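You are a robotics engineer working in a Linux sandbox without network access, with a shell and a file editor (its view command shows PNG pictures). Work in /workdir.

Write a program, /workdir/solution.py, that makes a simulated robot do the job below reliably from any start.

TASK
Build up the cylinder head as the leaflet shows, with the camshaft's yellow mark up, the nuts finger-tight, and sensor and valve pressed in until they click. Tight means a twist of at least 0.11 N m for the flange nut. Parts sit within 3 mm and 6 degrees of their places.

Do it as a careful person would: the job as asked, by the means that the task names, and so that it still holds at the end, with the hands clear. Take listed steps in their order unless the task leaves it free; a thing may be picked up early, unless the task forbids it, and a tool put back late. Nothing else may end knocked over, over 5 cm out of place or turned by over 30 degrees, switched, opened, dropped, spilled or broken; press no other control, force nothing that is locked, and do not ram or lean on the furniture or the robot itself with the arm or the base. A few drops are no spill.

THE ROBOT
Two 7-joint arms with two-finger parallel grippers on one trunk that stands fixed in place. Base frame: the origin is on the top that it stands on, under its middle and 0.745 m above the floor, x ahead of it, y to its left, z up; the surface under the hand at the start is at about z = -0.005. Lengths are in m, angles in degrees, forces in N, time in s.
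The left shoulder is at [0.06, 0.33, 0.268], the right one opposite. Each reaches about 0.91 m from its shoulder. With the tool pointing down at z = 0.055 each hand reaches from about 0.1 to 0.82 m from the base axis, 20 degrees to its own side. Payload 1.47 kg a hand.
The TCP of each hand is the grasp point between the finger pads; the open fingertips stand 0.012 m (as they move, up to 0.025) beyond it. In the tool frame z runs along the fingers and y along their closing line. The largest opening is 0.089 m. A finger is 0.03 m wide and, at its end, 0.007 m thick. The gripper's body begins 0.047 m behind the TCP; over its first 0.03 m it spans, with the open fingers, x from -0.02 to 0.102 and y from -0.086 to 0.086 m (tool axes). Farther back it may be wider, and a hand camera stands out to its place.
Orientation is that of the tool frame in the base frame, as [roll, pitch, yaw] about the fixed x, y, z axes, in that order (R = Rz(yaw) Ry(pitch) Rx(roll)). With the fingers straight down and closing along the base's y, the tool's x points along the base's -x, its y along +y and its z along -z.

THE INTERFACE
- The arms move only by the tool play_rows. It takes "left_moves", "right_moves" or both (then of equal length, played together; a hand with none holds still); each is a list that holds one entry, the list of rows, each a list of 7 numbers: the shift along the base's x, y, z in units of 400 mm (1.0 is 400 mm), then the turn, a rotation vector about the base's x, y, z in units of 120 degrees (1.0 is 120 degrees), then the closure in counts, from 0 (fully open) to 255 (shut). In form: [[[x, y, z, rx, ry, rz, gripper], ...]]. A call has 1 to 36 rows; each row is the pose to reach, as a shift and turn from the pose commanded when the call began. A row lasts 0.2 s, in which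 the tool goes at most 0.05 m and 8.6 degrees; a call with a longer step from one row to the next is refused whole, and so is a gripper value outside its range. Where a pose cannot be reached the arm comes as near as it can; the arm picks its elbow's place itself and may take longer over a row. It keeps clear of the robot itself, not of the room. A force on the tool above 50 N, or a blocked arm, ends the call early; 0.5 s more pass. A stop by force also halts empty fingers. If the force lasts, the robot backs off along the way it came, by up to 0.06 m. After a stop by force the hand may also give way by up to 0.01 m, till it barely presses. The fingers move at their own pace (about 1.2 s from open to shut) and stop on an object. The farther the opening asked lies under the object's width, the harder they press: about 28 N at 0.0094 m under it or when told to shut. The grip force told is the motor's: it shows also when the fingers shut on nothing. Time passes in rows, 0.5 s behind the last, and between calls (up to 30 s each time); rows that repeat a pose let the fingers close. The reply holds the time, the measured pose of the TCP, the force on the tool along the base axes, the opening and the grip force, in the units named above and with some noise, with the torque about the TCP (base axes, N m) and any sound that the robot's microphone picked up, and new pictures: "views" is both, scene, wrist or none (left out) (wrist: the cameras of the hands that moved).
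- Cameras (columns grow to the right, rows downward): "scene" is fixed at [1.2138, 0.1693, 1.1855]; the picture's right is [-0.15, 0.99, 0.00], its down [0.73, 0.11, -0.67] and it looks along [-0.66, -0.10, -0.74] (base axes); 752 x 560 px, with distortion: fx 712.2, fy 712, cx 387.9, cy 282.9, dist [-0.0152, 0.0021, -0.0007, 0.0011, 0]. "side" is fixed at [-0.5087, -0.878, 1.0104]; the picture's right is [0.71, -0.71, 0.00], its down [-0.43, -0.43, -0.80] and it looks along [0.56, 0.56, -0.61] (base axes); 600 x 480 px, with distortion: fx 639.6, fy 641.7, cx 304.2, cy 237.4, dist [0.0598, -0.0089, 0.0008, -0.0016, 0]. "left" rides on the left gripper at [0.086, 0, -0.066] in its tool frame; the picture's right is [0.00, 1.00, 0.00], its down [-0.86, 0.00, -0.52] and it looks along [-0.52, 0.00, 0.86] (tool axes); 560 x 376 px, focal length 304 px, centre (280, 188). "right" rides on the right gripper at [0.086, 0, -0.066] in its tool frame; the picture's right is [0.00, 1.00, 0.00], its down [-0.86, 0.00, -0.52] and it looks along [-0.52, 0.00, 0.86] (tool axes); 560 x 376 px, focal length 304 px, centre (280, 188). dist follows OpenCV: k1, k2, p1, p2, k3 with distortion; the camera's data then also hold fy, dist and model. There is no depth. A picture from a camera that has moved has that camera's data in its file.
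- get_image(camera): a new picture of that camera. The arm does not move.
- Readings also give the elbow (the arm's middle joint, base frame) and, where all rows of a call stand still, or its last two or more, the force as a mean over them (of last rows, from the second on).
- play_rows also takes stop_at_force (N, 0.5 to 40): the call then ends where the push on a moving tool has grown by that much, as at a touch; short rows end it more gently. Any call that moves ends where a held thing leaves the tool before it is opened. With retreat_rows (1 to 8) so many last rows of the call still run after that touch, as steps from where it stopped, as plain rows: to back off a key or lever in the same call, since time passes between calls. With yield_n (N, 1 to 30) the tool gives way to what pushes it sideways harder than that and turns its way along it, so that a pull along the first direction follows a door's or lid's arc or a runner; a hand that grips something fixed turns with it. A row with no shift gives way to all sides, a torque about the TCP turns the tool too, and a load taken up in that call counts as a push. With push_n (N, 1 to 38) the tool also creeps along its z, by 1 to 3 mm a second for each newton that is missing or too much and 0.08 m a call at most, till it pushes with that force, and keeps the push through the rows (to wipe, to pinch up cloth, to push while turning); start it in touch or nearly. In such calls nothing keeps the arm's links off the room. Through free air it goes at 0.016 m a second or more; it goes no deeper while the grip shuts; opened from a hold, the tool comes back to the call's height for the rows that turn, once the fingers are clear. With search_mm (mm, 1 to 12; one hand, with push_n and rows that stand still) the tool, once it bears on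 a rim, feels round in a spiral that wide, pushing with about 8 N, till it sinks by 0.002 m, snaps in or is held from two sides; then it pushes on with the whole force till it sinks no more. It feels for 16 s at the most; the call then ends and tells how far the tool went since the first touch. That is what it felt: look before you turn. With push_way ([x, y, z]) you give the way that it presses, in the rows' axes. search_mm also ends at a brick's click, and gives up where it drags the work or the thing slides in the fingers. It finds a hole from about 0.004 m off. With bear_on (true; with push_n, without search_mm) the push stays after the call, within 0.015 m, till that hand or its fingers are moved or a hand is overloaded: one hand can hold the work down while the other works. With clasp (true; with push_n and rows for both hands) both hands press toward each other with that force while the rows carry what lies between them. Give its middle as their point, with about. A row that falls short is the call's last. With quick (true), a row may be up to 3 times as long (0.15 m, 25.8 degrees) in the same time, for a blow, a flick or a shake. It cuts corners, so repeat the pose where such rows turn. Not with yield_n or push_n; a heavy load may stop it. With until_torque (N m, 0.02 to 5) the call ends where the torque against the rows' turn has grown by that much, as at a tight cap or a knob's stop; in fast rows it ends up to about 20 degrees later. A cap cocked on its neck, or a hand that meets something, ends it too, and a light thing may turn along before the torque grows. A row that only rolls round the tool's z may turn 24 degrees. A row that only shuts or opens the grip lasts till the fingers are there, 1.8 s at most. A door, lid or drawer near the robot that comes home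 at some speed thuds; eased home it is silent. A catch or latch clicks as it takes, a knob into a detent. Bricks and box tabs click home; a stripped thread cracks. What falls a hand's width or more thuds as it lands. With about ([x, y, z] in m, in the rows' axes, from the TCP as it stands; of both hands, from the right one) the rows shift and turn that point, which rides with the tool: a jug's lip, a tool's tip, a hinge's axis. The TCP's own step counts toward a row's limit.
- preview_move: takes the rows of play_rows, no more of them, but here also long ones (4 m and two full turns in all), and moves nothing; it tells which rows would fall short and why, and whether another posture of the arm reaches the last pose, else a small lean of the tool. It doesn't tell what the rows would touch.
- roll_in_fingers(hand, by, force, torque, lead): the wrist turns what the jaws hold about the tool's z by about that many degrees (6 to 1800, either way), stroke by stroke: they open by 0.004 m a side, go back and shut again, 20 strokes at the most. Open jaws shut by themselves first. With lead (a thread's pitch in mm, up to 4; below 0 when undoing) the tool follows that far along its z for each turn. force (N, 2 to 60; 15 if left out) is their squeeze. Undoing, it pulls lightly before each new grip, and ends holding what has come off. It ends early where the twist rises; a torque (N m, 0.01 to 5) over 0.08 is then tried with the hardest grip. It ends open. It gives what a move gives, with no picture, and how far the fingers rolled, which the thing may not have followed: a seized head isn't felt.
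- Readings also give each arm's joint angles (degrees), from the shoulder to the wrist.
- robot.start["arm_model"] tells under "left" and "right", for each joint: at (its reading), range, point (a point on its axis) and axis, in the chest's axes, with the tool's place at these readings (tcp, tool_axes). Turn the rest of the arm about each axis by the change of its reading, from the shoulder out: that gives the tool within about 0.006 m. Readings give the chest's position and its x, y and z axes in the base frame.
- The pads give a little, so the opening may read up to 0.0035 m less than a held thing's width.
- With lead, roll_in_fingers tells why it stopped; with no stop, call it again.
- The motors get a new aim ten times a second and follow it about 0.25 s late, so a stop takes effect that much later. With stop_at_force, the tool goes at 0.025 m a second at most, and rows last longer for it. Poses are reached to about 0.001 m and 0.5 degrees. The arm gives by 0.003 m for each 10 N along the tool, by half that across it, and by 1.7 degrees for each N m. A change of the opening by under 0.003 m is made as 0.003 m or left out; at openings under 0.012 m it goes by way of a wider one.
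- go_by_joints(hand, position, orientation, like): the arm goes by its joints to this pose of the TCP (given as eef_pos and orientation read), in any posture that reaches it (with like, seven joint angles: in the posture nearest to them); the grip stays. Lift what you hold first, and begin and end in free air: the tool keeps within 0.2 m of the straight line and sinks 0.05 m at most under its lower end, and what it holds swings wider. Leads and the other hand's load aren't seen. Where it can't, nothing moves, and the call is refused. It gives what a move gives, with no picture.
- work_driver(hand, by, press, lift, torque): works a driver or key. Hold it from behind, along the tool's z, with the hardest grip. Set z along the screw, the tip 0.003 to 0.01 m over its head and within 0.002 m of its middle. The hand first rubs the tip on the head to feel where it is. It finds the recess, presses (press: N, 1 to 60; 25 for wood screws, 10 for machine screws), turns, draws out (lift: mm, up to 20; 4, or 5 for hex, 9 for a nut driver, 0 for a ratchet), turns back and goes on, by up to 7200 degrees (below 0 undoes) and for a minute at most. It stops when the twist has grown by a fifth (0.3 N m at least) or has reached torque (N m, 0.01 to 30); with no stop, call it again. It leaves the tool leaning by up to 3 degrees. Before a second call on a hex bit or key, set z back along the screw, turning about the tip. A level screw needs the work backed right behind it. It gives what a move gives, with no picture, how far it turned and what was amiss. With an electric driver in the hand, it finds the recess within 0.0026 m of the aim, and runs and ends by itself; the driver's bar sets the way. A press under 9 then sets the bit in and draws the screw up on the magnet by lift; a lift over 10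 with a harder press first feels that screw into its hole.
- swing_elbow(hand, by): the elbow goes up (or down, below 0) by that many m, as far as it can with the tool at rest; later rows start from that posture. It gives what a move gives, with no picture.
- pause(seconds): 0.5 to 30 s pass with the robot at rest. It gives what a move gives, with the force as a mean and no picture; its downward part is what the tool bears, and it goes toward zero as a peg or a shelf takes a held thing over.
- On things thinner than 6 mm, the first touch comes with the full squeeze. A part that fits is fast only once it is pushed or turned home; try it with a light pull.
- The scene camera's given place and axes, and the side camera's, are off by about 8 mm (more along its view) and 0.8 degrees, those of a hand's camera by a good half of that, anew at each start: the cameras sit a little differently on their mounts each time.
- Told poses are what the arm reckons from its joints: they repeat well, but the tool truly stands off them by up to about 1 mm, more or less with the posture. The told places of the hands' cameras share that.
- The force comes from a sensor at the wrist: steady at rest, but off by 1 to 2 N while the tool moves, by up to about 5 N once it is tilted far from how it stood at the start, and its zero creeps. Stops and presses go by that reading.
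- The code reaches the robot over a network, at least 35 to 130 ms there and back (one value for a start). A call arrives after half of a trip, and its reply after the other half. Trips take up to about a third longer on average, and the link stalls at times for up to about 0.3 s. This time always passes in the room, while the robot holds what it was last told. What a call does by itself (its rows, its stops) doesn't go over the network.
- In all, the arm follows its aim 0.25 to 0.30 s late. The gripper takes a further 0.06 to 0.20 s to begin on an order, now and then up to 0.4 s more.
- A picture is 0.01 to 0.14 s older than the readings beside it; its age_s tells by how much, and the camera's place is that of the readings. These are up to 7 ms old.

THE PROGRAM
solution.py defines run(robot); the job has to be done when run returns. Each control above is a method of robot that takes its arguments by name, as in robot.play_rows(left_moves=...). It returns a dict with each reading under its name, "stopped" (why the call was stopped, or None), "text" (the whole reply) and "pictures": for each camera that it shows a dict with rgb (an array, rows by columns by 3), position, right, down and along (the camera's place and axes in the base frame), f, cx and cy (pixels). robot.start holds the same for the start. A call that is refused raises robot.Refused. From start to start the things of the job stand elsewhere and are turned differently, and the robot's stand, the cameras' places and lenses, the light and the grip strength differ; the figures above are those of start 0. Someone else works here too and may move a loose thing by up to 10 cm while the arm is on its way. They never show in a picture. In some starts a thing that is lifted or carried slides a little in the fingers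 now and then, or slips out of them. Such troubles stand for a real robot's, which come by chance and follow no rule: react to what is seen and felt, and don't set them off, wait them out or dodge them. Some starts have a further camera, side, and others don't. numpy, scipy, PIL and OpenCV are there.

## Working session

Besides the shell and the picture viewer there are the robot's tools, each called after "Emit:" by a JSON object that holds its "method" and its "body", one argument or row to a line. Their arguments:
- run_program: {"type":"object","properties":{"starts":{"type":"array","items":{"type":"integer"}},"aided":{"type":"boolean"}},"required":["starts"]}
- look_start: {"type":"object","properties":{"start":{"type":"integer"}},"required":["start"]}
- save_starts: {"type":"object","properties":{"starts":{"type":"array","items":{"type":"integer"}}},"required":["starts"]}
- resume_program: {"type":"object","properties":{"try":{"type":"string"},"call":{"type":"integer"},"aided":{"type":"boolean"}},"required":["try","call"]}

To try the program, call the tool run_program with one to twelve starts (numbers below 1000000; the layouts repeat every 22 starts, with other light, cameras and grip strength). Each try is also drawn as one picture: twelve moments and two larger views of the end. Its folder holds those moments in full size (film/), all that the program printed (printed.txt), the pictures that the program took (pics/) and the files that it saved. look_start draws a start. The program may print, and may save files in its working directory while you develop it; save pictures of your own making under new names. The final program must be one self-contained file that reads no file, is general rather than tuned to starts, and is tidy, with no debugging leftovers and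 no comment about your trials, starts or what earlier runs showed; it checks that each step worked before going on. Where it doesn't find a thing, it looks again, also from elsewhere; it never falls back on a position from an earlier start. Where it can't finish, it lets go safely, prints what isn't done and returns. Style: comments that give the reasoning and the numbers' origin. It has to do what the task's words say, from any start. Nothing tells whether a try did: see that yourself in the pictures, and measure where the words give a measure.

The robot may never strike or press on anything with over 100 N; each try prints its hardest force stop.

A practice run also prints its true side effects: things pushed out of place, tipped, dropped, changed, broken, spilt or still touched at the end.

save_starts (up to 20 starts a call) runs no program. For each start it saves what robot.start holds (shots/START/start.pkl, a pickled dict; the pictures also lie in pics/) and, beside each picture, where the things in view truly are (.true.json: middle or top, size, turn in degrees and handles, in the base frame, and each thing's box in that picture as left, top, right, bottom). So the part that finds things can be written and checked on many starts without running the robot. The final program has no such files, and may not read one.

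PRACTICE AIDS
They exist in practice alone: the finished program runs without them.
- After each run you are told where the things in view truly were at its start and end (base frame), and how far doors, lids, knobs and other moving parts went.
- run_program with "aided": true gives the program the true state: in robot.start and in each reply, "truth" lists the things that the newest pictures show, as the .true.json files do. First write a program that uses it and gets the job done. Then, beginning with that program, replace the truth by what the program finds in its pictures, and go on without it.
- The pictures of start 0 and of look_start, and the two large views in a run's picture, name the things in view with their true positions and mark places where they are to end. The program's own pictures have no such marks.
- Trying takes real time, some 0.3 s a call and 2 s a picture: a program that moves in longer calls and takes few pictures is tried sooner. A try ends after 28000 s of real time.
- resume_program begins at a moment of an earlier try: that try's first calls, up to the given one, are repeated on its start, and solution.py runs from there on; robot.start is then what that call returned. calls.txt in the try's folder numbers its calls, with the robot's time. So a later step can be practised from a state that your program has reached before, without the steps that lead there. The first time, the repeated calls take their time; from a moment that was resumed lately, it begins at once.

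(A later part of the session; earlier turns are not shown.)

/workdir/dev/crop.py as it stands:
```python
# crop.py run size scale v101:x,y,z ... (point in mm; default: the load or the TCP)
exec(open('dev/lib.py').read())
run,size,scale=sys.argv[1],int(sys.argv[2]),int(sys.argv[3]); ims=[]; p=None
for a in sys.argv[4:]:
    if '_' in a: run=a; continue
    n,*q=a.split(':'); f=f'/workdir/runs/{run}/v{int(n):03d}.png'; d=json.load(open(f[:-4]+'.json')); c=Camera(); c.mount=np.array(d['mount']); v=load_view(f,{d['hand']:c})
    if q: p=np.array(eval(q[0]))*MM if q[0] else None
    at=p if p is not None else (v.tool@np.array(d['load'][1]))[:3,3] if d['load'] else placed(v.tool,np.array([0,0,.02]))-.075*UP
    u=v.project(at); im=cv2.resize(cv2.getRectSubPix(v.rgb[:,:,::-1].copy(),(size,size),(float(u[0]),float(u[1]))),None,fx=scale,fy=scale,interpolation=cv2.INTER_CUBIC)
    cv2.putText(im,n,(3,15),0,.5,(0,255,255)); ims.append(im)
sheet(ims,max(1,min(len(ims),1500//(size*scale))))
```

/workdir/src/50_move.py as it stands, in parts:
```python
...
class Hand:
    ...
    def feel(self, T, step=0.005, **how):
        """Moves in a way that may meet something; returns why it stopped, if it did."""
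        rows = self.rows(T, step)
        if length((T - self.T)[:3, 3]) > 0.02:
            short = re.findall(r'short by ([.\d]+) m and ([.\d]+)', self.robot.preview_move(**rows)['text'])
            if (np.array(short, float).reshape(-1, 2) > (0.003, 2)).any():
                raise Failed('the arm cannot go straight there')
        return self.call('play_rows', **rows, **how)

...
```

```bash
cd /workdir; awk '$1>=748 && $1<=797 || $1>=833 && $1<=880' runs/034_start14/moves.txt | sed 's/play_rows//; s/J\[.*\] //' | cut -c1-150; grep 'install sensor' runs/034_start1[24]/log.txt | head -3; echo; grep -B3 -A14 'install sensor' runs/034_start12/log.txt | cut -c1-150
```

```text
748 2080.7  left {'stop_at_force': 5} p[337.5, 178.8, 159.6] o[179.9, 45.0, -131.3] F[-1.5, 0.2, 0.5] M[-0.1, -0.04, -0.11] g0.0221 None []
749 2081.6  left {} p[337.6, 178.6, 159.9] o[179.9, 45.0, -131.3] F[-1.4, 0.4, 0.6] M[-0.13, -0.02, -0.11] g0.0221 None []
751 2084.7  left {'stop_at_force': 5} p[337.3, 178.3, 142.1] o[-179.7, 45.0, -131.5] F[-1.1, -0.3, -0.7] M[-0.14, -0.04, -0.14] g0.0221 stopped in row
752 2085.6  left {} p[337.4, 178.4, 142.1] o[-179.6, 44.9, -131.5] F[-2.7, -1.5, 0.1] M[-0.25, 0.01, -0.16] g0.0221 None []
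753 2086.4  left {} p[337.1, 178.3, 142.0] o[-179.4, 45.3, -131.3] F[-0.2, 0.5, 5.0] M[-0.13, -0.14, -0.18] g0.0221 None []
754 2087.3  left {} p[337.3, 178.2, 141.7] o[-179.6, 45.3, -131.4] F[-3.6, -0.2, 7.7] M[-0.04, -0.07, -0.11] g0.0221 None []
755 2088.2  left {} p[337.1, 178.3, 141.2] o[-179.4, 45.4, -131.3] F[-2.0, 0.0, 9.5] M[-0.01, -0.11, -0.08] g0.0221 None []
756 2089.1  left {} p[337.1, 178.2, 141.1] o[-179.4, 45.4, -131.2] F[-1.9, 0.4, 10.3] M[-0.01, -0.12, -0.1] g0.0221 None []
757 2089.9  left {} p[337.3, 178.2, 140.4] o[-179.3, 45.5, -131.2] F[-2.6, 1.0, 12.1] M[0.06, -0.18, -0.11] g0.0221 None []
758 2090.8  left {} p[337.1, 178.2, 140.0] o[-179.1, 45.7, -131.0] F[-0.6, 1.0, 13.9] M[0.1, -0.23, -0.1] g0.0221 None []
759 2091.7  left {} p[336.9, 178.2, 138.1] o[-179.1, 45.7, -131.0] F[-0.1, 0.9, 12.9] M[0.05, -0.23, -0.14] g0.0221 None []
760 2092.6  left {} p[336.9, 178.2, 137.2] o[-179.3, 45.5, -131.2] F[-3.6, -0.8, 12.7] M[0.05, -0.16, -0.12] g0.0221 None ['heard: snap']
761 2093.6  left {} p[337.0, 178.4, 137.4] o[-179.3, 45.1, -131.4] F[0.8, -2.7, -0.8] M[-0.25, -0.11, -0.2] g0.0221 None []
762 2095.1  left {} p[337.0, 178.6, 137.4] o[-179.2, 45.0, -131.4] F[-1.5, 0.5, 0.8] M[-0.13, -0.04, -0.12] g0.0288 None []
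764 2096.9  left {} p[336.4, 179.1, 212.5] o[-179.9, 44.8, -131.5] F[-1.2, 0.5, 0.7] M[-0.14, -0.01, -0.11] g0.0288 None []
765 2098.7  left {} p[336.7, 179.2, 212.4] o[-179.9, 44.9, -131.4] F[-1.3, 0.2, 0.9] M[-0.11, -0.02, -0.1] g0.0 None []
766 2103.0 go_by_joints left {} p[350.4, 194.5, 243.2] o[180.0, -0.1, 90.1] F[-0.7, -0.4, 1.0] M[0.04, -0.04, 0.0] g0.0 None []
768 2106.2  left {'stop_at_force': 5} p[351.0, 194.5, 187.1] o[180.0, -0.1, 90.0] F[-0.6, -0.2, 1.5] M[0.01, -0.02, 0.01] g0.0 None []
769 2107.1  left {} p[351.4, 194.6, 188.4] o[-179.9, 0.4, 90.1] F[-0.6, -0.2, 1.4] M[0.01, -0.02, 0.01] g0.0 None []
771 2110.3  left {'stop_at_force': 5} p[351.1, 193.1, 170.0] o[180.0, -0.1, 90.0] F[-0.7, -0.1, 1.6] M[-0.02, 0.0, -0.01] g0.0 stopped in row 12 (left
772 2111.2  left {} p[351.7, 193.6, 170.1] o[179.9, 0.0, 90.0] F[-1.4, -1.7, 3.5] M[-0.04, 0.01, 0.0] g0.0 None []
773 2112.1  left {} p[351.4, 193.4, 169.9] o[179.9, 0.0, 90.0] F[-1.5, -0.2, 5.9] M[-0.04, -0.02, 0.0] g0.0 None []
774 2113.0  left {} p[351.5, 193.3, 169.8] o[179.8, 0.0, 90.0] F[-0.3, -0.3, 7.4] M[0.0, 0.03, 0.01] g0.0 None []
775 2113.9  left {} p[351.5, 193.2, 169.8] o[179.8, 0.0, 90.0] F[-1.0, 0.2, 9.3] M[0.01, 0.05, 0.0] g0.0 None []
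776 2114.8  left {} p[352.0, 193.3, 169.8] o[179.7, -0.1, 90.0] F[-2.2, 0.7, 12.9] M[0.06, 0.04, 0.01] g0.0 None []
777 2115.6  left {} p[351.7, 192.9, 168.6] o[179.7, -0.1, 90.0] F[-2.0, 0.4, 13.4] M[0.07, 0.02, 0.0] g0.0 None []
778 2116.5  left {} p[351.6, 192.9, 168.5] o[179.7, 0.0, 90.0] F[-1.9, 0.9, 14.7] M[0.05, 0.07, 0.0] g0.0 None []
779 2117.4  left {} p[351.6, 192.9, 168.5] o[179.7, -0.1, 90.0] F[-3.0, 1.3, 17.0] M[0.09, 0.1, 0.0] g0.0 None []
780 2118.2  left {} p[351.6, 192.9, 168.5] o[179.7, -0.1, 90.0] F[-4.2, 1.7, 19.5] M[0.12, 0.14, 0.0] g0.0 None []
781 2119.1  left {} p[351.4, 193.1, 168.4] o[179.6, 0.1, 89.9] F[-3.9, -0.4, 20.0] M[0.06, 0.12, -0.02] g0.0 None []
782 2120.0  left {} p[351.0, 193.2, 168.5] o[179.3, 0.1, 90.0] F[-3.0, 1.4, 23.5] M[0.1, 0.11, 0.01] g0.0 None []
783 2120.9  left {} p[350.8, 193.2, 168.4] o[179.3, 0.1, 90.0] F[-3.9, 1.9, 25.5] M[0.13, 0.1, 0.01] g0.0 None []
784 2121.7  left {} p[350.8, 193.3, 168.4] o[179.3, 0.2, 90.0] F[-5.5, 0.1, 27.7] M[0.09, 0.15, 0.01] g0.0 None []
785 2122.6  left {} p[350.7, 193.3, 168.4] o[179.1, 0.1, 90.0] F[-3.5, 2.2, 28.9] M[0.11, 0.1, 0.0] g0.0 None []
786 2123.5  left {} p[350.6, 193.3, 168.4] o[178.9, 0.2, 90.0] F[-1.8, 1.7, 29.8] M[0.15, 0.1, -0.01] g0.0 None []
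787 2124.4  left {} p[350.6, 193.3, 168.4] o[179.0, 0.3, 90.0] F[-3.9, -0.1, 31.7] M[0.07, 0.1, 0.02] g0.0 None []
788 2125.2  left {} p[350.5, 193.3, 168.4] o[178.8, 0.3, 90.0] F[-3.6, -0.3, 35.3] M[0.16, 0.15, 0.01] g0.0 None []
789 2126.1  left {} p[350.5, 193.3, 168.3] o[178.8, 0.2, 90.0] F[-3.9, 2.9, 37.4] M[0.2, 0.12, -0.03] g0.0 None []
790 2127.0  left {} p[350.5, 193.4, 168.3] o[178.6, 0.4, 90.0] F[-3.6, 0.1, 38.7] M[0.12, 0.11, 0.02] g0.0 None []
791 2127.9  left {} p[350.4, 193.6, 168.5] o[178.4, 0.4, 90.0] F[-2.6, 0.0, 39.0] M[0.11, 0.06, 0.01] g0.0 None []
792 2128.7  left {} p[350.4, 193.6, 168.4] o[178.4, 0.4, 90.0] F[-3.2, 0.2, 41.4] M[0.15, 0.13, 0.02] g0.0 None []
793 2129.6  left {} p[350.4, 193.5, 168.4] o[178.4, 0.3, 90.0] F[-4.8, 3.9, 46.0] M[0.22, 0.13, -0.03] g0.0 None []
795 2131.6  left {} p[349.8, 194.8, 168.6] o[180.0, -0.1, 90.0] F[-1.5, -0.5, 2.3] M[-0.02, -0.02, -0.01] g0.0 None []
797 2133.2  left {} p[350.2, 194.5, 243.6] o[179.9, -0.1, 90.0] F[-0.4, -0.2, 1.3] M[0.01, 0.0, -0.01] g0.0 None []
833 2188.3  left {} p[350.8, 15.1, 214.5] o[179.8, 44.9, -131.5] F[-1.5, 0.1, -0.4] M[-0.12, -0.02, -0.1] g0.0264 None []
835 2191.3  left {'stop_at_force': 5} p[350.0, 15.5, 164.5] o[-179.7, 45.1, -131.1] F[-1.2, 0.8, -0.3] M[-0.19, 0.01, -0.12] g0.0264 None []
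836 2192.2  left {} p[350.2, 15.6, 164.4] o[179.7, 44.9, -131.6] F[-1.4, 0.6, -0.4] M[-0.16, -0.01, -0.12] g0.0264 None []
838 2195.7  left {'stop_at_force': 5} p[349.9, 15.9, 142.3] o[-179.7, 45.1, -131.1] F[-1.6, 0.6, 1.2] M[-0.12, -0.03, -0.12] g0.0264 stopped in row 14
839 2196.6  left {} p[349.9, 15.9, 142.3] o[-179.8, 45.1, -131.1] F[-1.7, 1.0, 3.5] M[-0.04, 0.02, -0.08] g0.0264 None []
840 2197.5  left {} p[349.9, 15.9, 142.3] o[-179.7, 45.1, -131.1] F[-1.4, 0.0, 1.1] M[-0.04, -0.05, -0.09] g0.0264 None []
841 2199.1  left {} p[349.8, 15.9, 142.3] o[-179.7, 45.1, -131.1] F[-1.5, 0.6, 0.8] M[-0.15, -0.03, -0.13] g0.0336 None []
843 2200.9  left {} p[349.9, 15.7, 217.2] o[-179.7, 45.0, -131.1] F[-1.4, 0.7, 0.5] M[-0.12, -0.05, -0.13] g0.0336 None []
844 2202.7  left {} p[350.1, 15.7, 217.2] o[-179.7, 45.1, -131.0] F[-1.3, 0.4, 0.7] M[-0.12, -0.03, -0.11] g0.0 None []
845 2204.5 go_by_joints left {} p[362.2, 28.8, 254.7] o[179.9, 0.1, -105.3] F[-0.8, -0.5, 1.1] M[0.06, -0.05, -0.01] g0.0 None []
847 2207.5  left {'stop_at_force': 5} p[361.6, 28.1, 201.3] o[179.9, 0.1, -104.8] F[-0.6, -0.2, 1.0] M[0.0, -0.02, 0.01] g0.0 None []
848 2208.4  left {} p[361.9, 29.3, 199.9] o[179.9, 0.1, -104.8] F[-0.5, 0.0, 1.1] M[-0.03, -0.01, 0.0] g0.0 None []
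850 2211.3  left {'stop_at_force': 5} p[361.7, 28.5, 185.8] o[-179.7, -0.4, -104.8] F[-0.8, 0.4, 2.2] M[0.02, 0.02, 0.01] g0.0 stopped in row 11 (left
851 2212.2  left {} p[361.9, 28.3, 185.6] o[-179.6, -0.4, -104.8] F[-0.3, -0.3, 3.2] M[0.02, 0.0, 0.01] g0.0 None []
852 2213.0  left {} p[361.9, 28.3, 185.6] o[-179.6, -0.4, -104.8] F[-1.5, 0.7, 5.8] M[0.06, 0.0, 0.02] g0.0 None []
853 2213.9  left {} p[361.9, 28.3, 185.6] o[-179.6, -0.4, -104.8] F[-2.2, 1.2, 7.7] M[0.13, 0.03, 0.02] g0.0 None []
854 2214.8  left {} p[361.9, 28.3, 185.6] o[-179.5, -0.4, -104.8] F[-1.7, 2.1, 10.7] M[0.11, 0.01, 0.0] g0.0 None []
855 2215.7  left {} p[361.9, 28.3, 185.6] o[-179.5, -0.4, -104.8] F[-2.6, 2.5, 12.6] M[0.16, 0.01, 0.01] g0.0 None []
856 2216.6  left {} p[361.9, 28.3, 185.6] o[-179.4, -0.5, -104.8] F[-3.5, 1.6, 14.2] M[0.13, 0.08, 0.05] g0.0 None []
857 2217.4  left {} p[361.8, 28.4, 185.6] o[-179.3, -0.5, -104.8] F[-2.2, 1.2, 15.0] M[0.14, 0.04, 0.02] g0.0 None []
858 2218.3  left {} p[361.8, 28.4, 185.6] o[-179.2, -0.5, -104.8] F[-3.0, 1.9, 16.8] M[0.17, 0.05, 0.01] g0.0 None []
859 2219.2  left {} p[361.7, 28.4, 185.5] o[-179.0, -0.6, -104.8] F[-2.6, 2.2, 19.7] M[0.2, -0.01, 0.01] g0.0 None []
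860 2220.1  left {} p[361.7, 28.4, 185.5] o[-179.0, -0.6, -104.8] F[-3.0, 2.9, 21.6] M[0.22, 0.05, 0.01] g0.0 None []
861 2220.9  left {} p[361.6, 28.5, 185.5] o[-178.9, -0.6, -104.8] F[-1.4, 2.7, 22.4] M[0.2, 0.04, -0.01] g0.0 None []
862 2221.8  left {} p[361.6, 28.5, 185.5] o[-178.8, -0.7, -104.8] F[-2.9, 1.3, 23.8] M[0.21, 0.0, 0.02] g0.0 None []
863 2222.7  left {} p[361.6, 28.5, 185.5] o[-178.8, -0.7, -104.8] F[-3.2, 2.2, 25.8] M[0.2, 0.07, 0.03] g0.0 None []
864 2223.6  left {} p[361.6, 28.5, 185.5] o[-178.7, -0.7, -104.8] F[-2.7, 2.4, 28.7] M[0.24, 0.05, 0.01] g0.0 None []
865 2224.4  left {} p[361.5, 28.6, 185.5] o[-178.5, -0.8, -104.8] F[-1.3, 2.3, 29.5] M[0.21, 0.0, 0.0] g0.0 None []
866 2225.3  left {} p[361.5, 28.6, 185.5] o[-178.4, -0.9, -104.8] F[-2.6, 1.2, 31.1] M[0.18, 0.01, 0.04] g0.0 None []
867 2226.2  left {} p[361.5, 28.6, 185.5] o[-178.4, -0.9, -104.8] F[-3.2, 1.9, 33.2] M[0.21, 0.04, 0.03] g0.0 None []
868 2227.1  left {} p[361.4, 28.6, 185.5] o[-178.3, -0.9, -104.8] F[-1.9, 1.6, 34.0] M[0.24, 0.03, 0.01] g0.0 None []
869 2227.9  left {} p[361.4, 28.6, 185.5] o[-178.3, -0.9, -104.8] F[-3.3, 3.1, 37.9] M[0.26, 0.08, 0.0] g0.0 None []
870 2228.8  left {} p[361.4, 28.7, 185.5] o[-178.1, -0.9, -104.9] F[-2.1, 2.7, 39.2] M[0.28, 0.03, 0.0] g0.0 None []
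871 2229.7  left {} p[361.3, 28.7, 185.5] o[-178.0, -1.0, -104.9] F[-3.2, 1.6, 40.7] M[0.26, 0.05, 0.03] g0.0 None []
872 2230.5  left {} p[361.3, 28.8, 185.5] o[-177.9, -1.1, -104.9] F[-2.1, 1.0, 41.7] M[0.3, -0.02, 0.01] g0.0 None []
873 2231.4  left {} p[361.3, 28.8, 185.5] o[-177.9, -1.1, -104.9] F[-2.6, 2.0, 43.5] M[0.28, 0.02, 0.0] g0.0 None []
875 2233.4  left {} p[361.3, 28.9, 185.8] o[-179.5, -0.5, -104.8] F[0.0, -1.2, 3.7] M[0.05, -0.07, 0.0] g0.0 None []
877 2234.8  left {} p[360.8, 29.6, 260.4] o[-179.6, -0.5, -104.8] F[-0.6, -0.2, 1.5] M[0.0, -0.03, 0.0] g0.0 None []
878 2235.8  left {} p[360.9, 29.5, 260.4] o[-179.6, -0.4, -104.8] F[-0.7, -0.2, 1.0] M[0.01, -0.04, 0.0] g0.0 None []
879 2237.8 go_by_joints left {} p[362.3, 28.4, 255.7] o[-179.9, 0.1, -60.0] F[-0.6, 0.1, 1.2] M[-0.05, -0.03, -0.01] g0.0 None []
runs/034_start12/log.txt:[3038 c1281] install sensor [339.8, -106.3, 129.1]
runs/034_start14/log.txt:[2133 c797] install sensor [361.6, 28.6, 126.1]
runs/034_start14/log.txt:[2235 c877] install sensor [361.6, 28.6, 126.1]

[3003 c1245]    play_rows {} z 136.7 F [0.9, -0.6, 13.3]  heard: snap
[3018 c1256]    play_rows {'stop_at_force': 5} z 172.0 F [0.1, -0.4, 0.8] stopped in row 13 (left hand): the force on the tool changed by as muc
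[3038 c1281] STATE 19 cpu 293
[3038 c1281] install sensor [339.8, -106.3, 129.1]
[3038 c1281] pick sensor [505.5, 32.5, 8.8] right yaw 114 lean 45 w 27.0 open 39.0
[3058 c1291]    recognise sensor v284 share 0.51 moved [-1.2, 2.4, 0.0] 0.4 deg 
[3067 c1299]    fit sensor ['v285'] share 0.53 px 341 moved [0.9, -0.8, 0.1] 4.9 deg
[3067 c1299]    gap 0.0268
[3073 c1304]    fit sensor ['v286'] share 0.52 px 327 moved [1.4, -0.5, 1.9] 7.6 deg
[3080 c1309]    play_rows {'stop_at_force': 5} z 153.0 F [0.5, -1.1, -0.9] stopped in row 10 (right hand): the force on the tool changed by as mu
[3080 c1309]    brought yaw 147 lean -45 off [0.1, 0.6, 10.3] J [60.0, -10.0, 6.0, 148.0, -51.0, 62.0, -49.0]
[3103 c1331]    play_rows {'stop_at_force': 5} z 188.0 F [0.3, -1.0, -0.5] stopped in row 11 (right hand): the force on the tool changed by as mu
[3116 c1346]    play_rows {} z 182.3 F [-2.3, -3.7, 21.4]  heard: snap
[3118 c1349] STATE 20 cpu 295
[3125 c1352] PRINT The cylinder head is built up.
[3125 c1352] END cpu 295
```

```bash
cd /workdir; ls runs/034_start14 | grep -v '^v[0-9]' ; ls runs/034_start14/film
```

```text
calls.txt
film
film.png
log.txt
moves.txt
pics
printed.txt
solution.py
state00.pkl
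state01.pkl
state02.pkl
state03.pkl
state04.pkl
state05.pkl
state06.pkl
state07.pkl
state08.pkl
state09.pkl
state10.pkl
state11.pkl
state12.pkl
state13.pkl
state14.pkl
state15.pkl
state16.pkl
state17.pkl
state18.pkl
state19.pkl
00_0s.png
01_47s.png
02_96s.png
03_187s.png
04_299s.png
05_467s.png
06_778s.png
07_1037s.png
08_1305s.png
09_1705s.png
10_2161s.png
11_2625s.png
```

```bash
cd /workdir; awk '$1>=878' runs/034_start14/moves.txt | grep -E 'F\[[^]]*, (4[0-9])\.[0-9]\]|stopped' | sed 's/play_rows//; s/J\[.*\] //' | cut -c1-140 | head -40; awk '$1>=1306 && $1<=1348' runs/034_start12/moves.txt | sed 's/play_rows//; s/J\[.*\] //' | cut -c1-140
```

```text
884 2244.8  left {'stop_at_force': 5} p[360.7, 28.3, 185.7] o[179.8, -0.1, -59.9] F[-1.2, 0.1, 2.3] M[0.02, -0.04, 0.0] g0.0 stopped in row 
905 2263.2  left {} p[360.3, 28.7, 185.7] o[-179.6, -1.6, -59.9] F[-3.2, 1.6, 40.5] M[0.25, 0.16, 0.0] g0.0 None []
906 2264.1  left {} p[360.3, 28.8, 185.7] o[-179.5, -1.8, -59.9] F[-2.1, 1.2, 41.4] M[0.26, 0.09, 0.0] g0.0 None []
907 2264.9  left {} p[360.3, 28.7, 185.7] o[-179.5, -1.8, -59.9] F[-2.6, 1.9, 43.5] M[0.28, 0.14, 0.0] g0.0 None []
918 2279.6  left {'stop_at_force': 5} p[362.4, 28.5, 185.6] o[179.7, -0.2, -179.9] F[-0.9, -0.1, 1.8] M[0.03, -0.03, 0.01] g0.0 stopped in r
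939 2298.0  left {} p[362.0, 28.9, 185.5] o[-178.9, 0.9, -179.9] F[-1.9, 1.3, 40.3] M[0.07, 0.23, 0.02] g0.0 None []
940 2298.9  left {} p[362.0, 28.9, 185.5] o[-178.9, 0.9, -179.9] F[-2.5, 2.1, 42.2] M[0.08, 0.26, 0.01] g0.0 None []
941 2299.8  left {} p[362.0, 28.9, 185.5] o[-178.9, 0.9, -179.9] F[-3.3, 3.0, 43.8] M[0.08, 0.27, 0.02] g0.0 None []
952 2312.2  left {'stop_at_force': 5} p[362.0, 28.0, 185.8] o[179.8, -0.1, 165.0] F[-0.8, -0.3, 2.2] M[0.06, 0.0, 0.0] g0.0 stopped in row 1
973 2330.6  left {} p[361.6, 28.4, 185.8] o[-179.3, 1.2, 165.0] F[-2.6, 0.4, 40.4] M[0.2, 0.29, 0.02] g0.0 None []
974 2331.5  left {} p[361.6, 28.4, 185.8] o[-179.3, 1.1, 165.0] F[-3.5, 1.4, 42.0] M[0.18, 0.29, 0.01] g0.0 None []
975 2332.3  left {} p[361.6, 28.4, 185.8] o[-179.2, 1.3, 165.0] F[-2.7, 1.7, 45.1] M[0.22, 0.32, -0.01] g0.0 None []
986 2350.5  left {'stop_at_force': 5} p[362.1, 28.2, 185.4] o[-179.9, 0.1, 59.8] F[-0.7, -0.5, 2.2] M[0.04, -0.02, 0.0] g0.0 stopped in row 
1007 2368.9  left {} p[361.3, 28.7, 185.3] o[178.3, 0.3, 59.8] F[-3.5, 1.9, 40.4] M[0.11, 0.05, 0.0] g0.0 None []
1008 2369.8  left {} p[361.3, 28.8, 185.2] o[178.2, 0.3, 59.8] F[-2.5, 1.4, 41.6] M[0.15, -0.01, -0.01] g0.0 None []
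1009 2370.6  left {} p[361.3, 28.8, 185.2] o[178.2, 0.3, 59.8] F[-3.0, 2.2, 43.0] M[0.16, 0.03, -0.02] g0.0 None []
1010 2371.5  left {} p[361.2, 28.9, 185.2] o[177.9, 0.4, 59.8] F[-2.7, 1.1, 45.8] M[0.12, 0.05, 0.0] g0.0 None []
1021 2388.0  left {'stop_at_force': 5} p[361.4, 28.6, 185.6] o[179.8, 0.1, -150.1] F[-0.9, 0.1, 2.2] M[-0.01, -0.03, 0.0] g0.0 stopped in ro
1042 2406.4  left {} p[360.9, 29.0, 185.6] o[-178.4, 0.4, -150.1] F[-2.7, 2.0, 40.4] M[0.06, 0.17, 0.01] g0.0 None []
1043 2407.3  left {} p[360.9, 29.0, 185.5] o[-178.4, 0.4, -150.1] F[-3.8, 2.5, 42.5] M[0.12, 0.14, 0.01] g0.0 None []
1044 2408.2  left {} p[360.9, 29.0, 185.5] o[-178.2, 0.5, -150.1] F[-2.1, 2.5, 43.5] M[0.09, 0.18, 0.0] g0.0 None []
1055 2423.0  left {'stop_at_force': 5} p[361.6, 28.8, 185.5] o[-180.0, 0.0, -45.1] F[-1.0, -0.2, 2.4] M[0.04, -0.03, 0.0] g0.0 stopped in ro
1076 2441.3  left {} p[361.2, 29.2, 185.5] o[180.0, -1.6, -45.1] F[-2.7, 1.3, 40.7] M[0.24, 0.25, 0.0] g0.0 None []
1077 2442.2  left {} p[361.1, 29.3, 185.5] o[-179.9, -1.7, -45.1] F[-1.4, 0.9, 41.8] M[0.24, 0.2, -0.02] g0.0 None []
1078 2443.1  left {} p[361.1, 29.3, 185.5] o[-179.9, -1.7, -45.1] F[-2.8, 2.2, 45.3] M[0.31, 0.24, 0.0] g0.0 None []
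1089 2455.8  left {'stop_at_force': 5} p[362.1, 28.2, 185.7] o[179.9, 0.1, -75.3] F[-0.1, -0.3, 1.7] M[0.0, 0.03, 0.01] g0.0 stopped in row 
1111 2475.1  left {} p[361.6, 28.6, 185.7] o[-179.0, -1.3, -75.3] F[-1.2, 0.8, 41.2] M[0.28, 0.12, 0.0] g0.0 None []
1112 2475.9  left {} p[361.6, 28.5, 185.7] o[-178.9, -1.3, -75.3] F[-1.8, 1.5, 43.1] M[0.32, 0.17, 0.01] g0.0 None []
1123 2491.5  left {'stop_at_force': 5} p[361.9, 28.7, 185.6] o[-180.0, -0.1, 90.0] F[-0.4, -0.3, 1.6] M[0.01, 0.01, 0.01] g0.0 stopped in ro
1145 2510.7  left {} p[361.3, 28.9, 185.4] o[178.5, 1.1, 90.0] F[-1.5, 0.9, 41.4] M[0.26, 0.09, 0.0] g0.0 None []
1146 2511.6  left {} p[361.3, 28.9, 185.4] o[178.5, 1.1, 90.0] F[-2.8, 1.5, 43.2] M[0.29, 0.04, 0.0] g0.0 None []
1157 2526.9  left {'stop_at_force': 5} p[361.8, 28.3, 185.8] o[179.7, -0.2, -60.0] F[-0.7, 0.1, 2.2] M[0.01, 0.03, 0.01] g0.0 stopped in row
1178 2545.2  left {} p[361.5, 28.8, 185.7] o[-179.4, -1.4, -60.0] F[-2.3, 2.1, 40.4] M[0.23, 0.19, 0.0] g0.0 None []
1179 2546.1  left {} p[361.5, 28.7, 185.7] o[-179.4, -1.4, -60.0] F[-3.0, 2.5, 42.2] M[0.29, 0.21, 0.0] g0.0 None []
1180 2547.0  left {} p[361.5, 28.8, 185.7] o[-179.3, -1.5, -60.0] F[-1.6, 2.6, 43.5] M[0.26, 0.2, -0.03] g0.0 None []
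1191 2559.6  left {'stop_at_force': 5} p[361.6, 28.6, 185.6] o[179.7, 0.0, -45.0] F[-0.5, 0.2, 2.4] M[0.0, 0.05, 0.0] g0.0 stopped in row 10
1212 2578.1  left {} p[361.2, 28.9, 185.5] o[-179.8, -1.6, -44.9] F[-2.6, 1.8, 40.6] M[0.19, 0.22, 0.02] g0.0 None []
1213 2579.0  left {} p[361.2, 28.9, 185.5] o[-179.8, -1.6, -44.9] F[-3.3, 2.6, 42.3] M[0.21, 0.25, 0.02] g0.0 None []
1214 2579.8  left {} p[361.1, 28.9, 185.5] o[-179.8, -1.8, -44.9] F[-1.8, 1.9, 43.8] M[0.27, 0.24, -0.01] g0.0 None []
1225 2595.2  left {'stop_at_force': 5} p[361.7, 28.0, 185.6] o[179.7, -0.1, 60.0] F[-0.5, -0.1, 1.5] M[-0.02, -0.02, 0.01] g0.0 stopped in r
1306 3076.4  right {'stop_at_force': 5} p[325.0, -97.0, 166.9] o[-179.9, 44.9, 147.7] F[0.4, -1.3, -2.3] M[0.11, 0.0, 0.05] g0.0268 None []
1307 3077.2  right {} p[324.9, -97.4, 167.6] o[179.6, 45.3, 146.8] F[0.3, -1.3, -2.3] M[0.1, 0.0, 0.04] g0.0268 None []
1309 3079.8  right {'stop_at_force': 5} p[325.1, -96.2, 153.0] o[-179.9, 44.9, 147.2] F[0.5, -1.1, -0.9] M[0.15, -0.03, 0.09] g0.0268 stoppe
1310 3080.6  right {} p[325.1, -96.1, 153.0] o[-179.9, 45.0, 147.2] F[-0.2, -2.1, 1.8] M[0.08, -0.03, 0.06] g0.0268 None []
1311 3081.5  right {} p[325.1, -95.9, 152.8] o[-179.9, 45.0, 147.1] F[-0.3, -2.9, 4.0] M[0.05, -0.03, 0.05] g0.0268 None []
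1312 3082.3  right {} p[324.8, -96.0, 152.5] o[179.7, 45.2, 146.9] F[1.4, -1.6, 4.9] M[0.07, -0.14, 0.08] g0.0268 None []
1313 3083.1  right {} p[324.9, -96.0, 152.1] o[179.9, 45.1, 147.0] F[-0.7, -2.3, 7.4] M[0.01, -0.11, 0.05] g0.0268 None []
1314 3083.9  right {} p[324.7, -96.3, 150.3] o[180.0, 45.1, 147.1] F[0.8, -2.2, 3.5] M[0.08, -0.03, 0.05] g0.0268 None []
1315 3084.7  right {} p[324.7, -96.3, 148.3] o[179.9, 45.0, 147.1] F[0.0, -1.2, 3.8] M[0.08, -0.06, 0.05] g0.0268 None []
1316 3085.6  right {} p[324.7, -96.4, 147.3] o[179.9, 45.0, 147.1] F[0.1, -1.2, 4.0] M[0.1, -0.05, 0.06] g0.0268 None []
1317 3086.4  right {} p[325.0, -96.3, 146.6] o[179.9, 45.0, 147.1] F[-0.2, -1.5, 4.8] M[0.08, -0.07, 0.06] g0.0268 None []
1318 3087.2  right {} p[324.8, -96.3, 146.2] o[179.8, 45.3, 147.0] F[1.3, -1.8, 7.4] M[0.01, -0.17, 0.04] g0.0268 None []
1319 3088.1  right {} p[324.7, -96.2, 145.8] o[180.0, 45.3, 147.1] F[-1.1, -3.0, 10.2] M[-0.04, -0.13, 0.04] g0.0268 None []
1320 3088.8  right {} p[324.5, -96.4, 145.6] o[179.6, 45.4, 146.8] F[0.6, -2.5, 12.5] M[-0.02, -0.18, 0.04] g0.0268 None []
1321 3089.9  right {} p[324.9, -96.4, 145.7] o[-179.9, 45.0, 147.2] F[1.1, -1.3, -0.4] M[0.11, -0.11, 0.08] g0.0268 None []
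1322 3091.1  right {} p[324.9, -96.4, 145.7] o[-179.9, 45.0, 147.2] F[0.3, -1.5, -0.9] M[0.14, 0.0, 0.07] g0.034 None []
1324 3093.0  right {} p[323.9, -96.5, 221.4] o[-180.0, 44.9, 147.2] F[0.4, -1.4, -1.2] M[0.1, -0.03, 0.05] g0.034 None []
1325 3094.7  right {} p[324.0, -96.8, 220.9] o[-179.9, 45.0, 147.2] F[0.5, -1.5, -1.2] M[0.11, -0.01, 0.05] g0.0 None []
1326 3096.6 go_by_joints right {} p[340.4, -106.5, 258.8] o[-179.9, -0.1, 45.0] F[0.3, -0.7, -1.0] M[0.15, 0.09, -0.05] g0.0 None []
1328 3099.7  right {'stop_at_force': 5} p[339.0, -106.1, 202.8] o[-179.9, -0.1, 45.2] F[0.6, -0.4, -0.9] M[0.1, 0.12, -0.04] g0.0 None []
1329 3100.6  right {} p[340.5, -106.4, 203.7] o[179.7, 0.3, 44.7] F[0.3, -0.9, -1.0] M[0.17, 0.08, -0.05] g0.0 None []
1331 3103.4  right {'stop_at_force': 5} p[340.3, -105.9, 188.0] o[-180.0, -0.2, 44.9] F[0.3, -1.0, -0.5] M[0.17, 0.11, -0.05] g0.0 stopped i
1332 3104.3  right {} p[339.5, -105.9, 188.1] o[-180.0, -0.2, 45.0] F[0.0, -1.3, 1.6] M[0.16, 0.09, -0.06] g0.0 None []
1333 3105.1  right {} p[339.7, -105.8, 188.1] o[-180.0, -0.2, 45.0] F[-0.7, -2.0, 3.6] M[0.14, 0.13, -0.05] g0.0 None []
1334 3105.9  right {} p[339.9, -105.8, 188.1] o[-180.0, -0.4, 45.0] F[-0.3, -1.1, 6.5] M[0.12, 0.12, -0.03] g0.0 None []
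1335 3106.7  right {} p[339.9, -105.8, 188.1] o[-180.0, -0.4, 45.0] F[-0.9, -1.5, 8.5] M[0.09, 0.15, -0.03] g0.0 None []
1336 3107.5  right {} p[340.2, -105.8, 188.0] o[-180.0, -0.5, 45.0] F[-1.2, -1.8, 10.3] M[0.1, 0.16, -0.05] g0.0 None []
1337 3108.3  right {} p[340.1, -105.4, 187.9] o[180.0, -0.6, 44.9] F[-0.3, -1.8, 11.5] M[0.06, 0.16, -0.06] g0.0 None []
1338 3109.2  right {} p[340.1, -105.6, 187.9] o[180.0, -0.6, 45.0] F[-1.0, -1.5, 13.3] M[0.09, 0.15, -0.05] g0.0 None []
1339 3110.0  right {} p[340.2, -104.9, 187.8] o[179.9, -0.7, 44.9] F[-0.4, -2.0, 14.9] M[0.03, 0.22, -0.05] g0.0 None []
1340 3110.8  right {} p[340.7, -104.7, 187.6] o[180.0, -0.7, 45.0] F[-1.0, -1.6, 16.5] M[0.06, 0.22, -0.04] g0.0 None []
1341 3111.6  right {} p[340.4, -105.0, 187.4] o[180.0, -0.8, 44.9] F[-0.8, -2.0, 18.2] M[0.03, 0.22, -0.04] g0.0 None []
1342 3112.4  right {} p[341.0, -105.0, 187.3] o[180.0, -0.9, 45.0] F[-1.2, -1.5, 21.1] M[0.04, 0.25, -0.04] g0.0 None []
1343 3113.2  right {} p[340.6, -105.2, 187.2] o[179.9, -0.9, 44.9] F[-0.6, -1.8, 21.1] M[0.05, 0.25, -0.04] g0.0 None []
1344 3114.0  right {} p[340.7, -105.0, 186.9] o[179.9, -1.0, 45.0] F[-1.0, -2.1, 24.3] M[0.04, 0.26, -0.05] g0.0 None []
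1345 3114.8  right {} p[340.8, -104.7, 186.8] o[179.9, -1.0, 45.0] F[-1.7, -3.0, 26.7] M[0.02, 0.3, -0.04] g0.0 None []
1346 3115.7  right {} p[339.0, -106.6, 182.3] o[179.9, -0.7, 45.0] F[-2.3, -3.7, 21.4] M[0.01, 0.3, -0.03] g0.0 None ['heard: snap']
1347 3116.9  right {} p[338.0, -107.4, 182.3] o[180.0, -0.2, 44.9] F[-0.2, -1.5, 0.6] M[0.12, 0.15, -0.04] g0.0 None []
```

View /workdir/runs/034_start14/film.png

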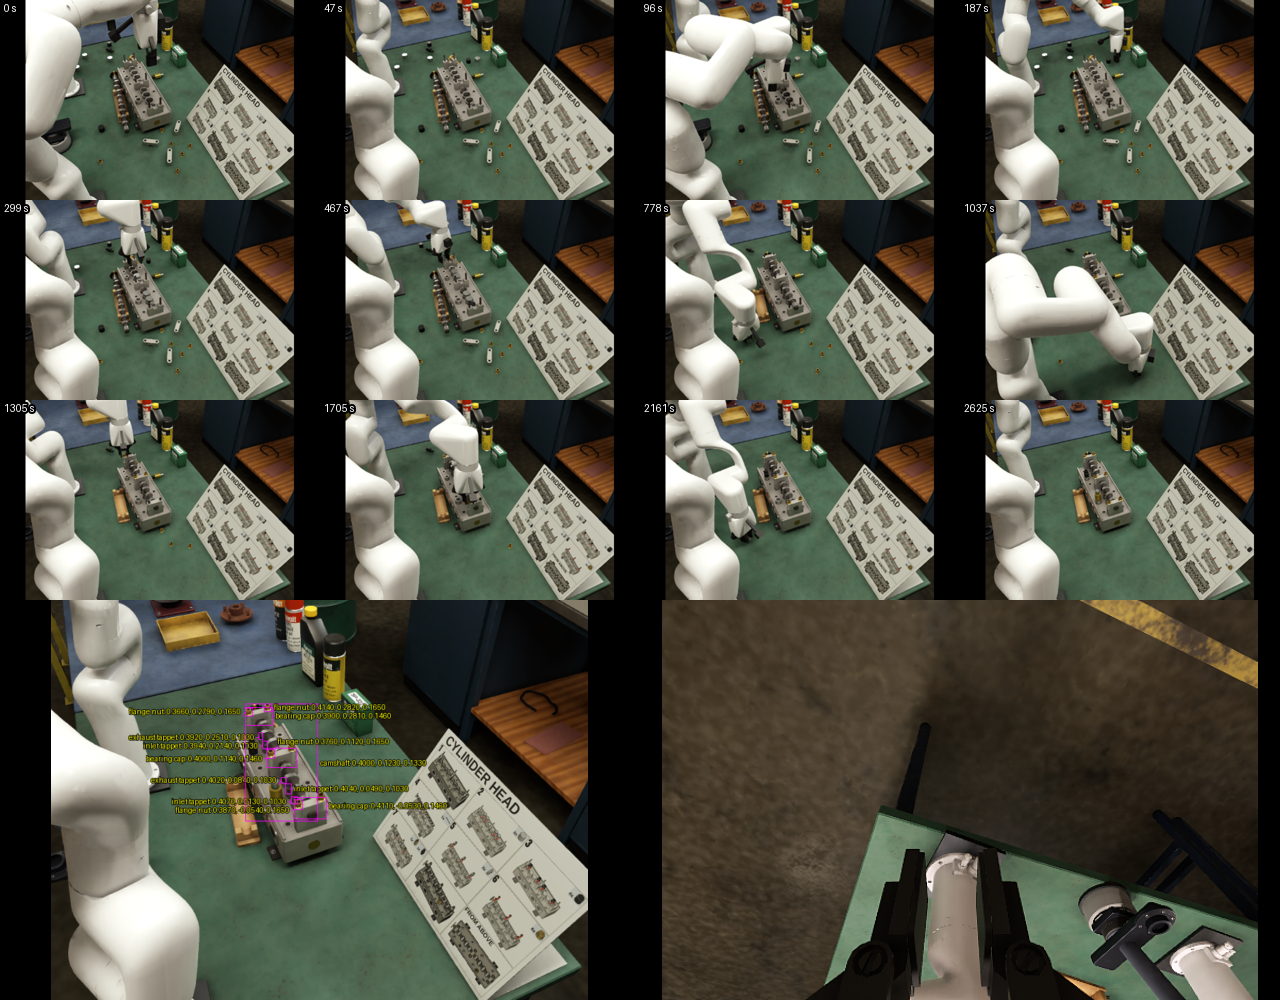

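```bash
cd /workdir; timeout 100 python dev/crop.py 034_start14 180 2 105:527,265,6 106: 107:190,-40,6 108: 109: 034_start12 284:505,32,9 285: 286:
```

```text
(no output)
```

View /workdir/v/m.png

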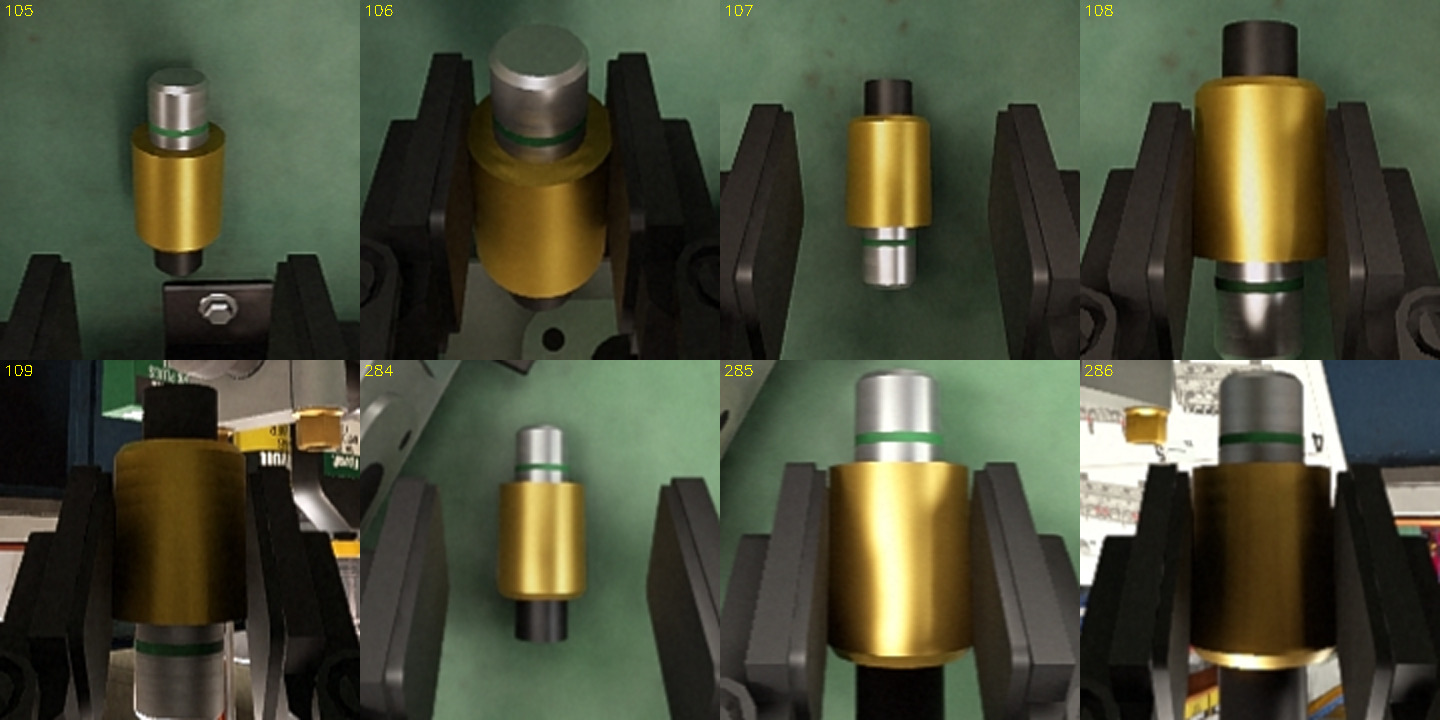

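```bash
cd /workdir; grep -n 'install valve' runs/034_start12/log.txt | head -1; sed -n '/install valve/,/STATE 19/p' runs/034_start12/log.txt | cut -c1-210 | grep -v 'OTHER POSTURE' | head -70
```

```text
217:[1994 c733] install valve [347.5, 59.6, 122.9]
[1994 c733] install valve [347.5, 59.6, 122.9]
[1994 c733] survey 
[2130 c810] missing {} odd []
[2130 c810] pick valve [480.7, 130.9, 6.0] left yaw -3 lean -15 w 53.8 open 65.8
[2170 c817]    recognise valve v130 share 0.32 moved [-3.6, -4.1, 0.0] 13.0 deg 
[2170 c817] PRINT Setback: the valve is not where it was seen.
[2170 c817] search [477.0, 126.8, 6.0]
[2186 c828] missing {'valve': 1} odd []
[2186 c828] install valve [347.5, 59.6, 122.9]
[2186 c828] survey 
[2322 c902] missing {} odd []
[2322 c902] pick valve [480.4, 130.0, 6.0] left yaw -18 lean -8 w 52.7 open 64.7
[2362 c909]    recognise valve v167 share 0.35 moved [2.1, -3.2, 0.0] 176.2 deg 
[2362 c909] PRINT Setback: the valve is not where it was seen.
[2362 c909] search [482.5, 126.9, 6.0]
[2377 c920] missing {'valve': 1} odd []
[2377 c920] install valve [347.5, 59.6, 122.9]
[2377 c920] survey 
[2514 c994] missing {'valve': 1} odd []
[2514 c994] PRINT Setback: no valve was found.
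[2514 c994] install valve [347.5, 59.6, 122.9]
[2514 c994] survey 
[2671 c1068] missing {'valve': 1} odd []
[2671 c1068] PRINT Setback: no valve was found.
[2671 c1068] install valve [347.5, 59.6, 122.9]
[2671 c1068] survey 
[2824 c1142] missing {} odd []
[2824 c1142] pick valve [478.8, 125.4, 6.0] left yaw -18 lean -19 w 22.2 open 34.2
[2864 c1149]    recognise valve v268 share 0.38 moved [-0.3, 2.6, 0.0] 179.5 deg 
[2864 c1149] PRINT Setback: the valve lies otherwise than it seemed.
[2864 c1149] install valve [347.5, 59.6, 122.9]
[2864 c1149] pick valve [478.4, 128.0, 6.0] left yaw 12 lean -13 w 38.9 open 50.9
[2874 c1157]    recognise valve v269 share 0.32 moved [-0.7, -2.6, 0.0] 172.1 deg 
[2874 c1157] PRINT Setback: the valve is not where it was seen.
[2874 c1157] search [477.8, 125.4, 6.0]
[2889 c1168] missing {} odd [('valve', [480.0, 123.6, 11.3], np.float64(0.4))]
[2889 c1168] install valve [347.5, 59.6, 122.9]
[2889 c1168] pick valve [480.0, 123.6, 11.3] left yaw -3 lean -22 w 52.7 open 64.7
[2911 c1174]    recognise valve v274 share 0.65 moved [-1.3, -0.2, -1.1] 2.7 deg 
[2920 c1182]    fit valve ['v275'] share 0.54 px 510 moved [-2.0, -1.0, -1.2] 1.9 deg
[2920 c1182]    gap 0.052
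[2920 c1182] lay_down [445.1, 441.2, 23.8] yaw -3 lean -22
[2932 c1191] pick valve [430.0, 440.0, 12.5] left yaw 75 lean 45 w 21.4 open 33.4
[2940 c1196]    recognise valve v276 share 0.18 moved [-1.2, -5.0, -7.1] 3.8 deg 
[2940 c1196] PRINT Setback: the valve is not where it was seen.
[2940 c1196] search [428.8, 435.0, 5.5]
[2954 c1207] missing {} odd []
[2954 c1207] install valve [347.5, 59.6, 122.9]
[2954 c1207] pick valve [416.2, 442.1, 6.0] left yaw 71 lean 35 w 21.4 open 33.4
[2966 c1212]    recognise valve v281 share 0.63 moved [0.4, 0.1, 0.0] 0.0 deg 
[2975 c1220]    fit valve ['v282'] share 0.69 px 351 moved [0.3, 0.4, -3.0] 1.0 deg
[2975 c1220]    gap 0.0216
[2983 c1224]    fit valve ['v283'] share 0.57 px 353 moved [2.1, 0.4, -0.3] 0.2 deg
[2990 c1229]    play_rows {'stop_at_force': 5} z 149.1 F [0.3, -0.5, 0.8] stopped in row 8 (left hand): the force on the tool changed by as much
[2990 c1229]    brought yaw -168 lean -55 off [-0.3, -0.5, 14.5] J [57.0, -8.0, 14.0, 152.0, -71.0, 57.0, -44.0]
[3003 c1245]    play_rows {} z 136.7 F [0.9, -0.6, 13.3]  heard: snap
[3018 c1256]    play_rows {'stop_at_force': 5} z 172.0 F [0.1, -0.4, 0.8] stopped in row 13 (left hand): the force on the tool changed by as muc
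[3038 c1281] STATE 19 cpu 293
```

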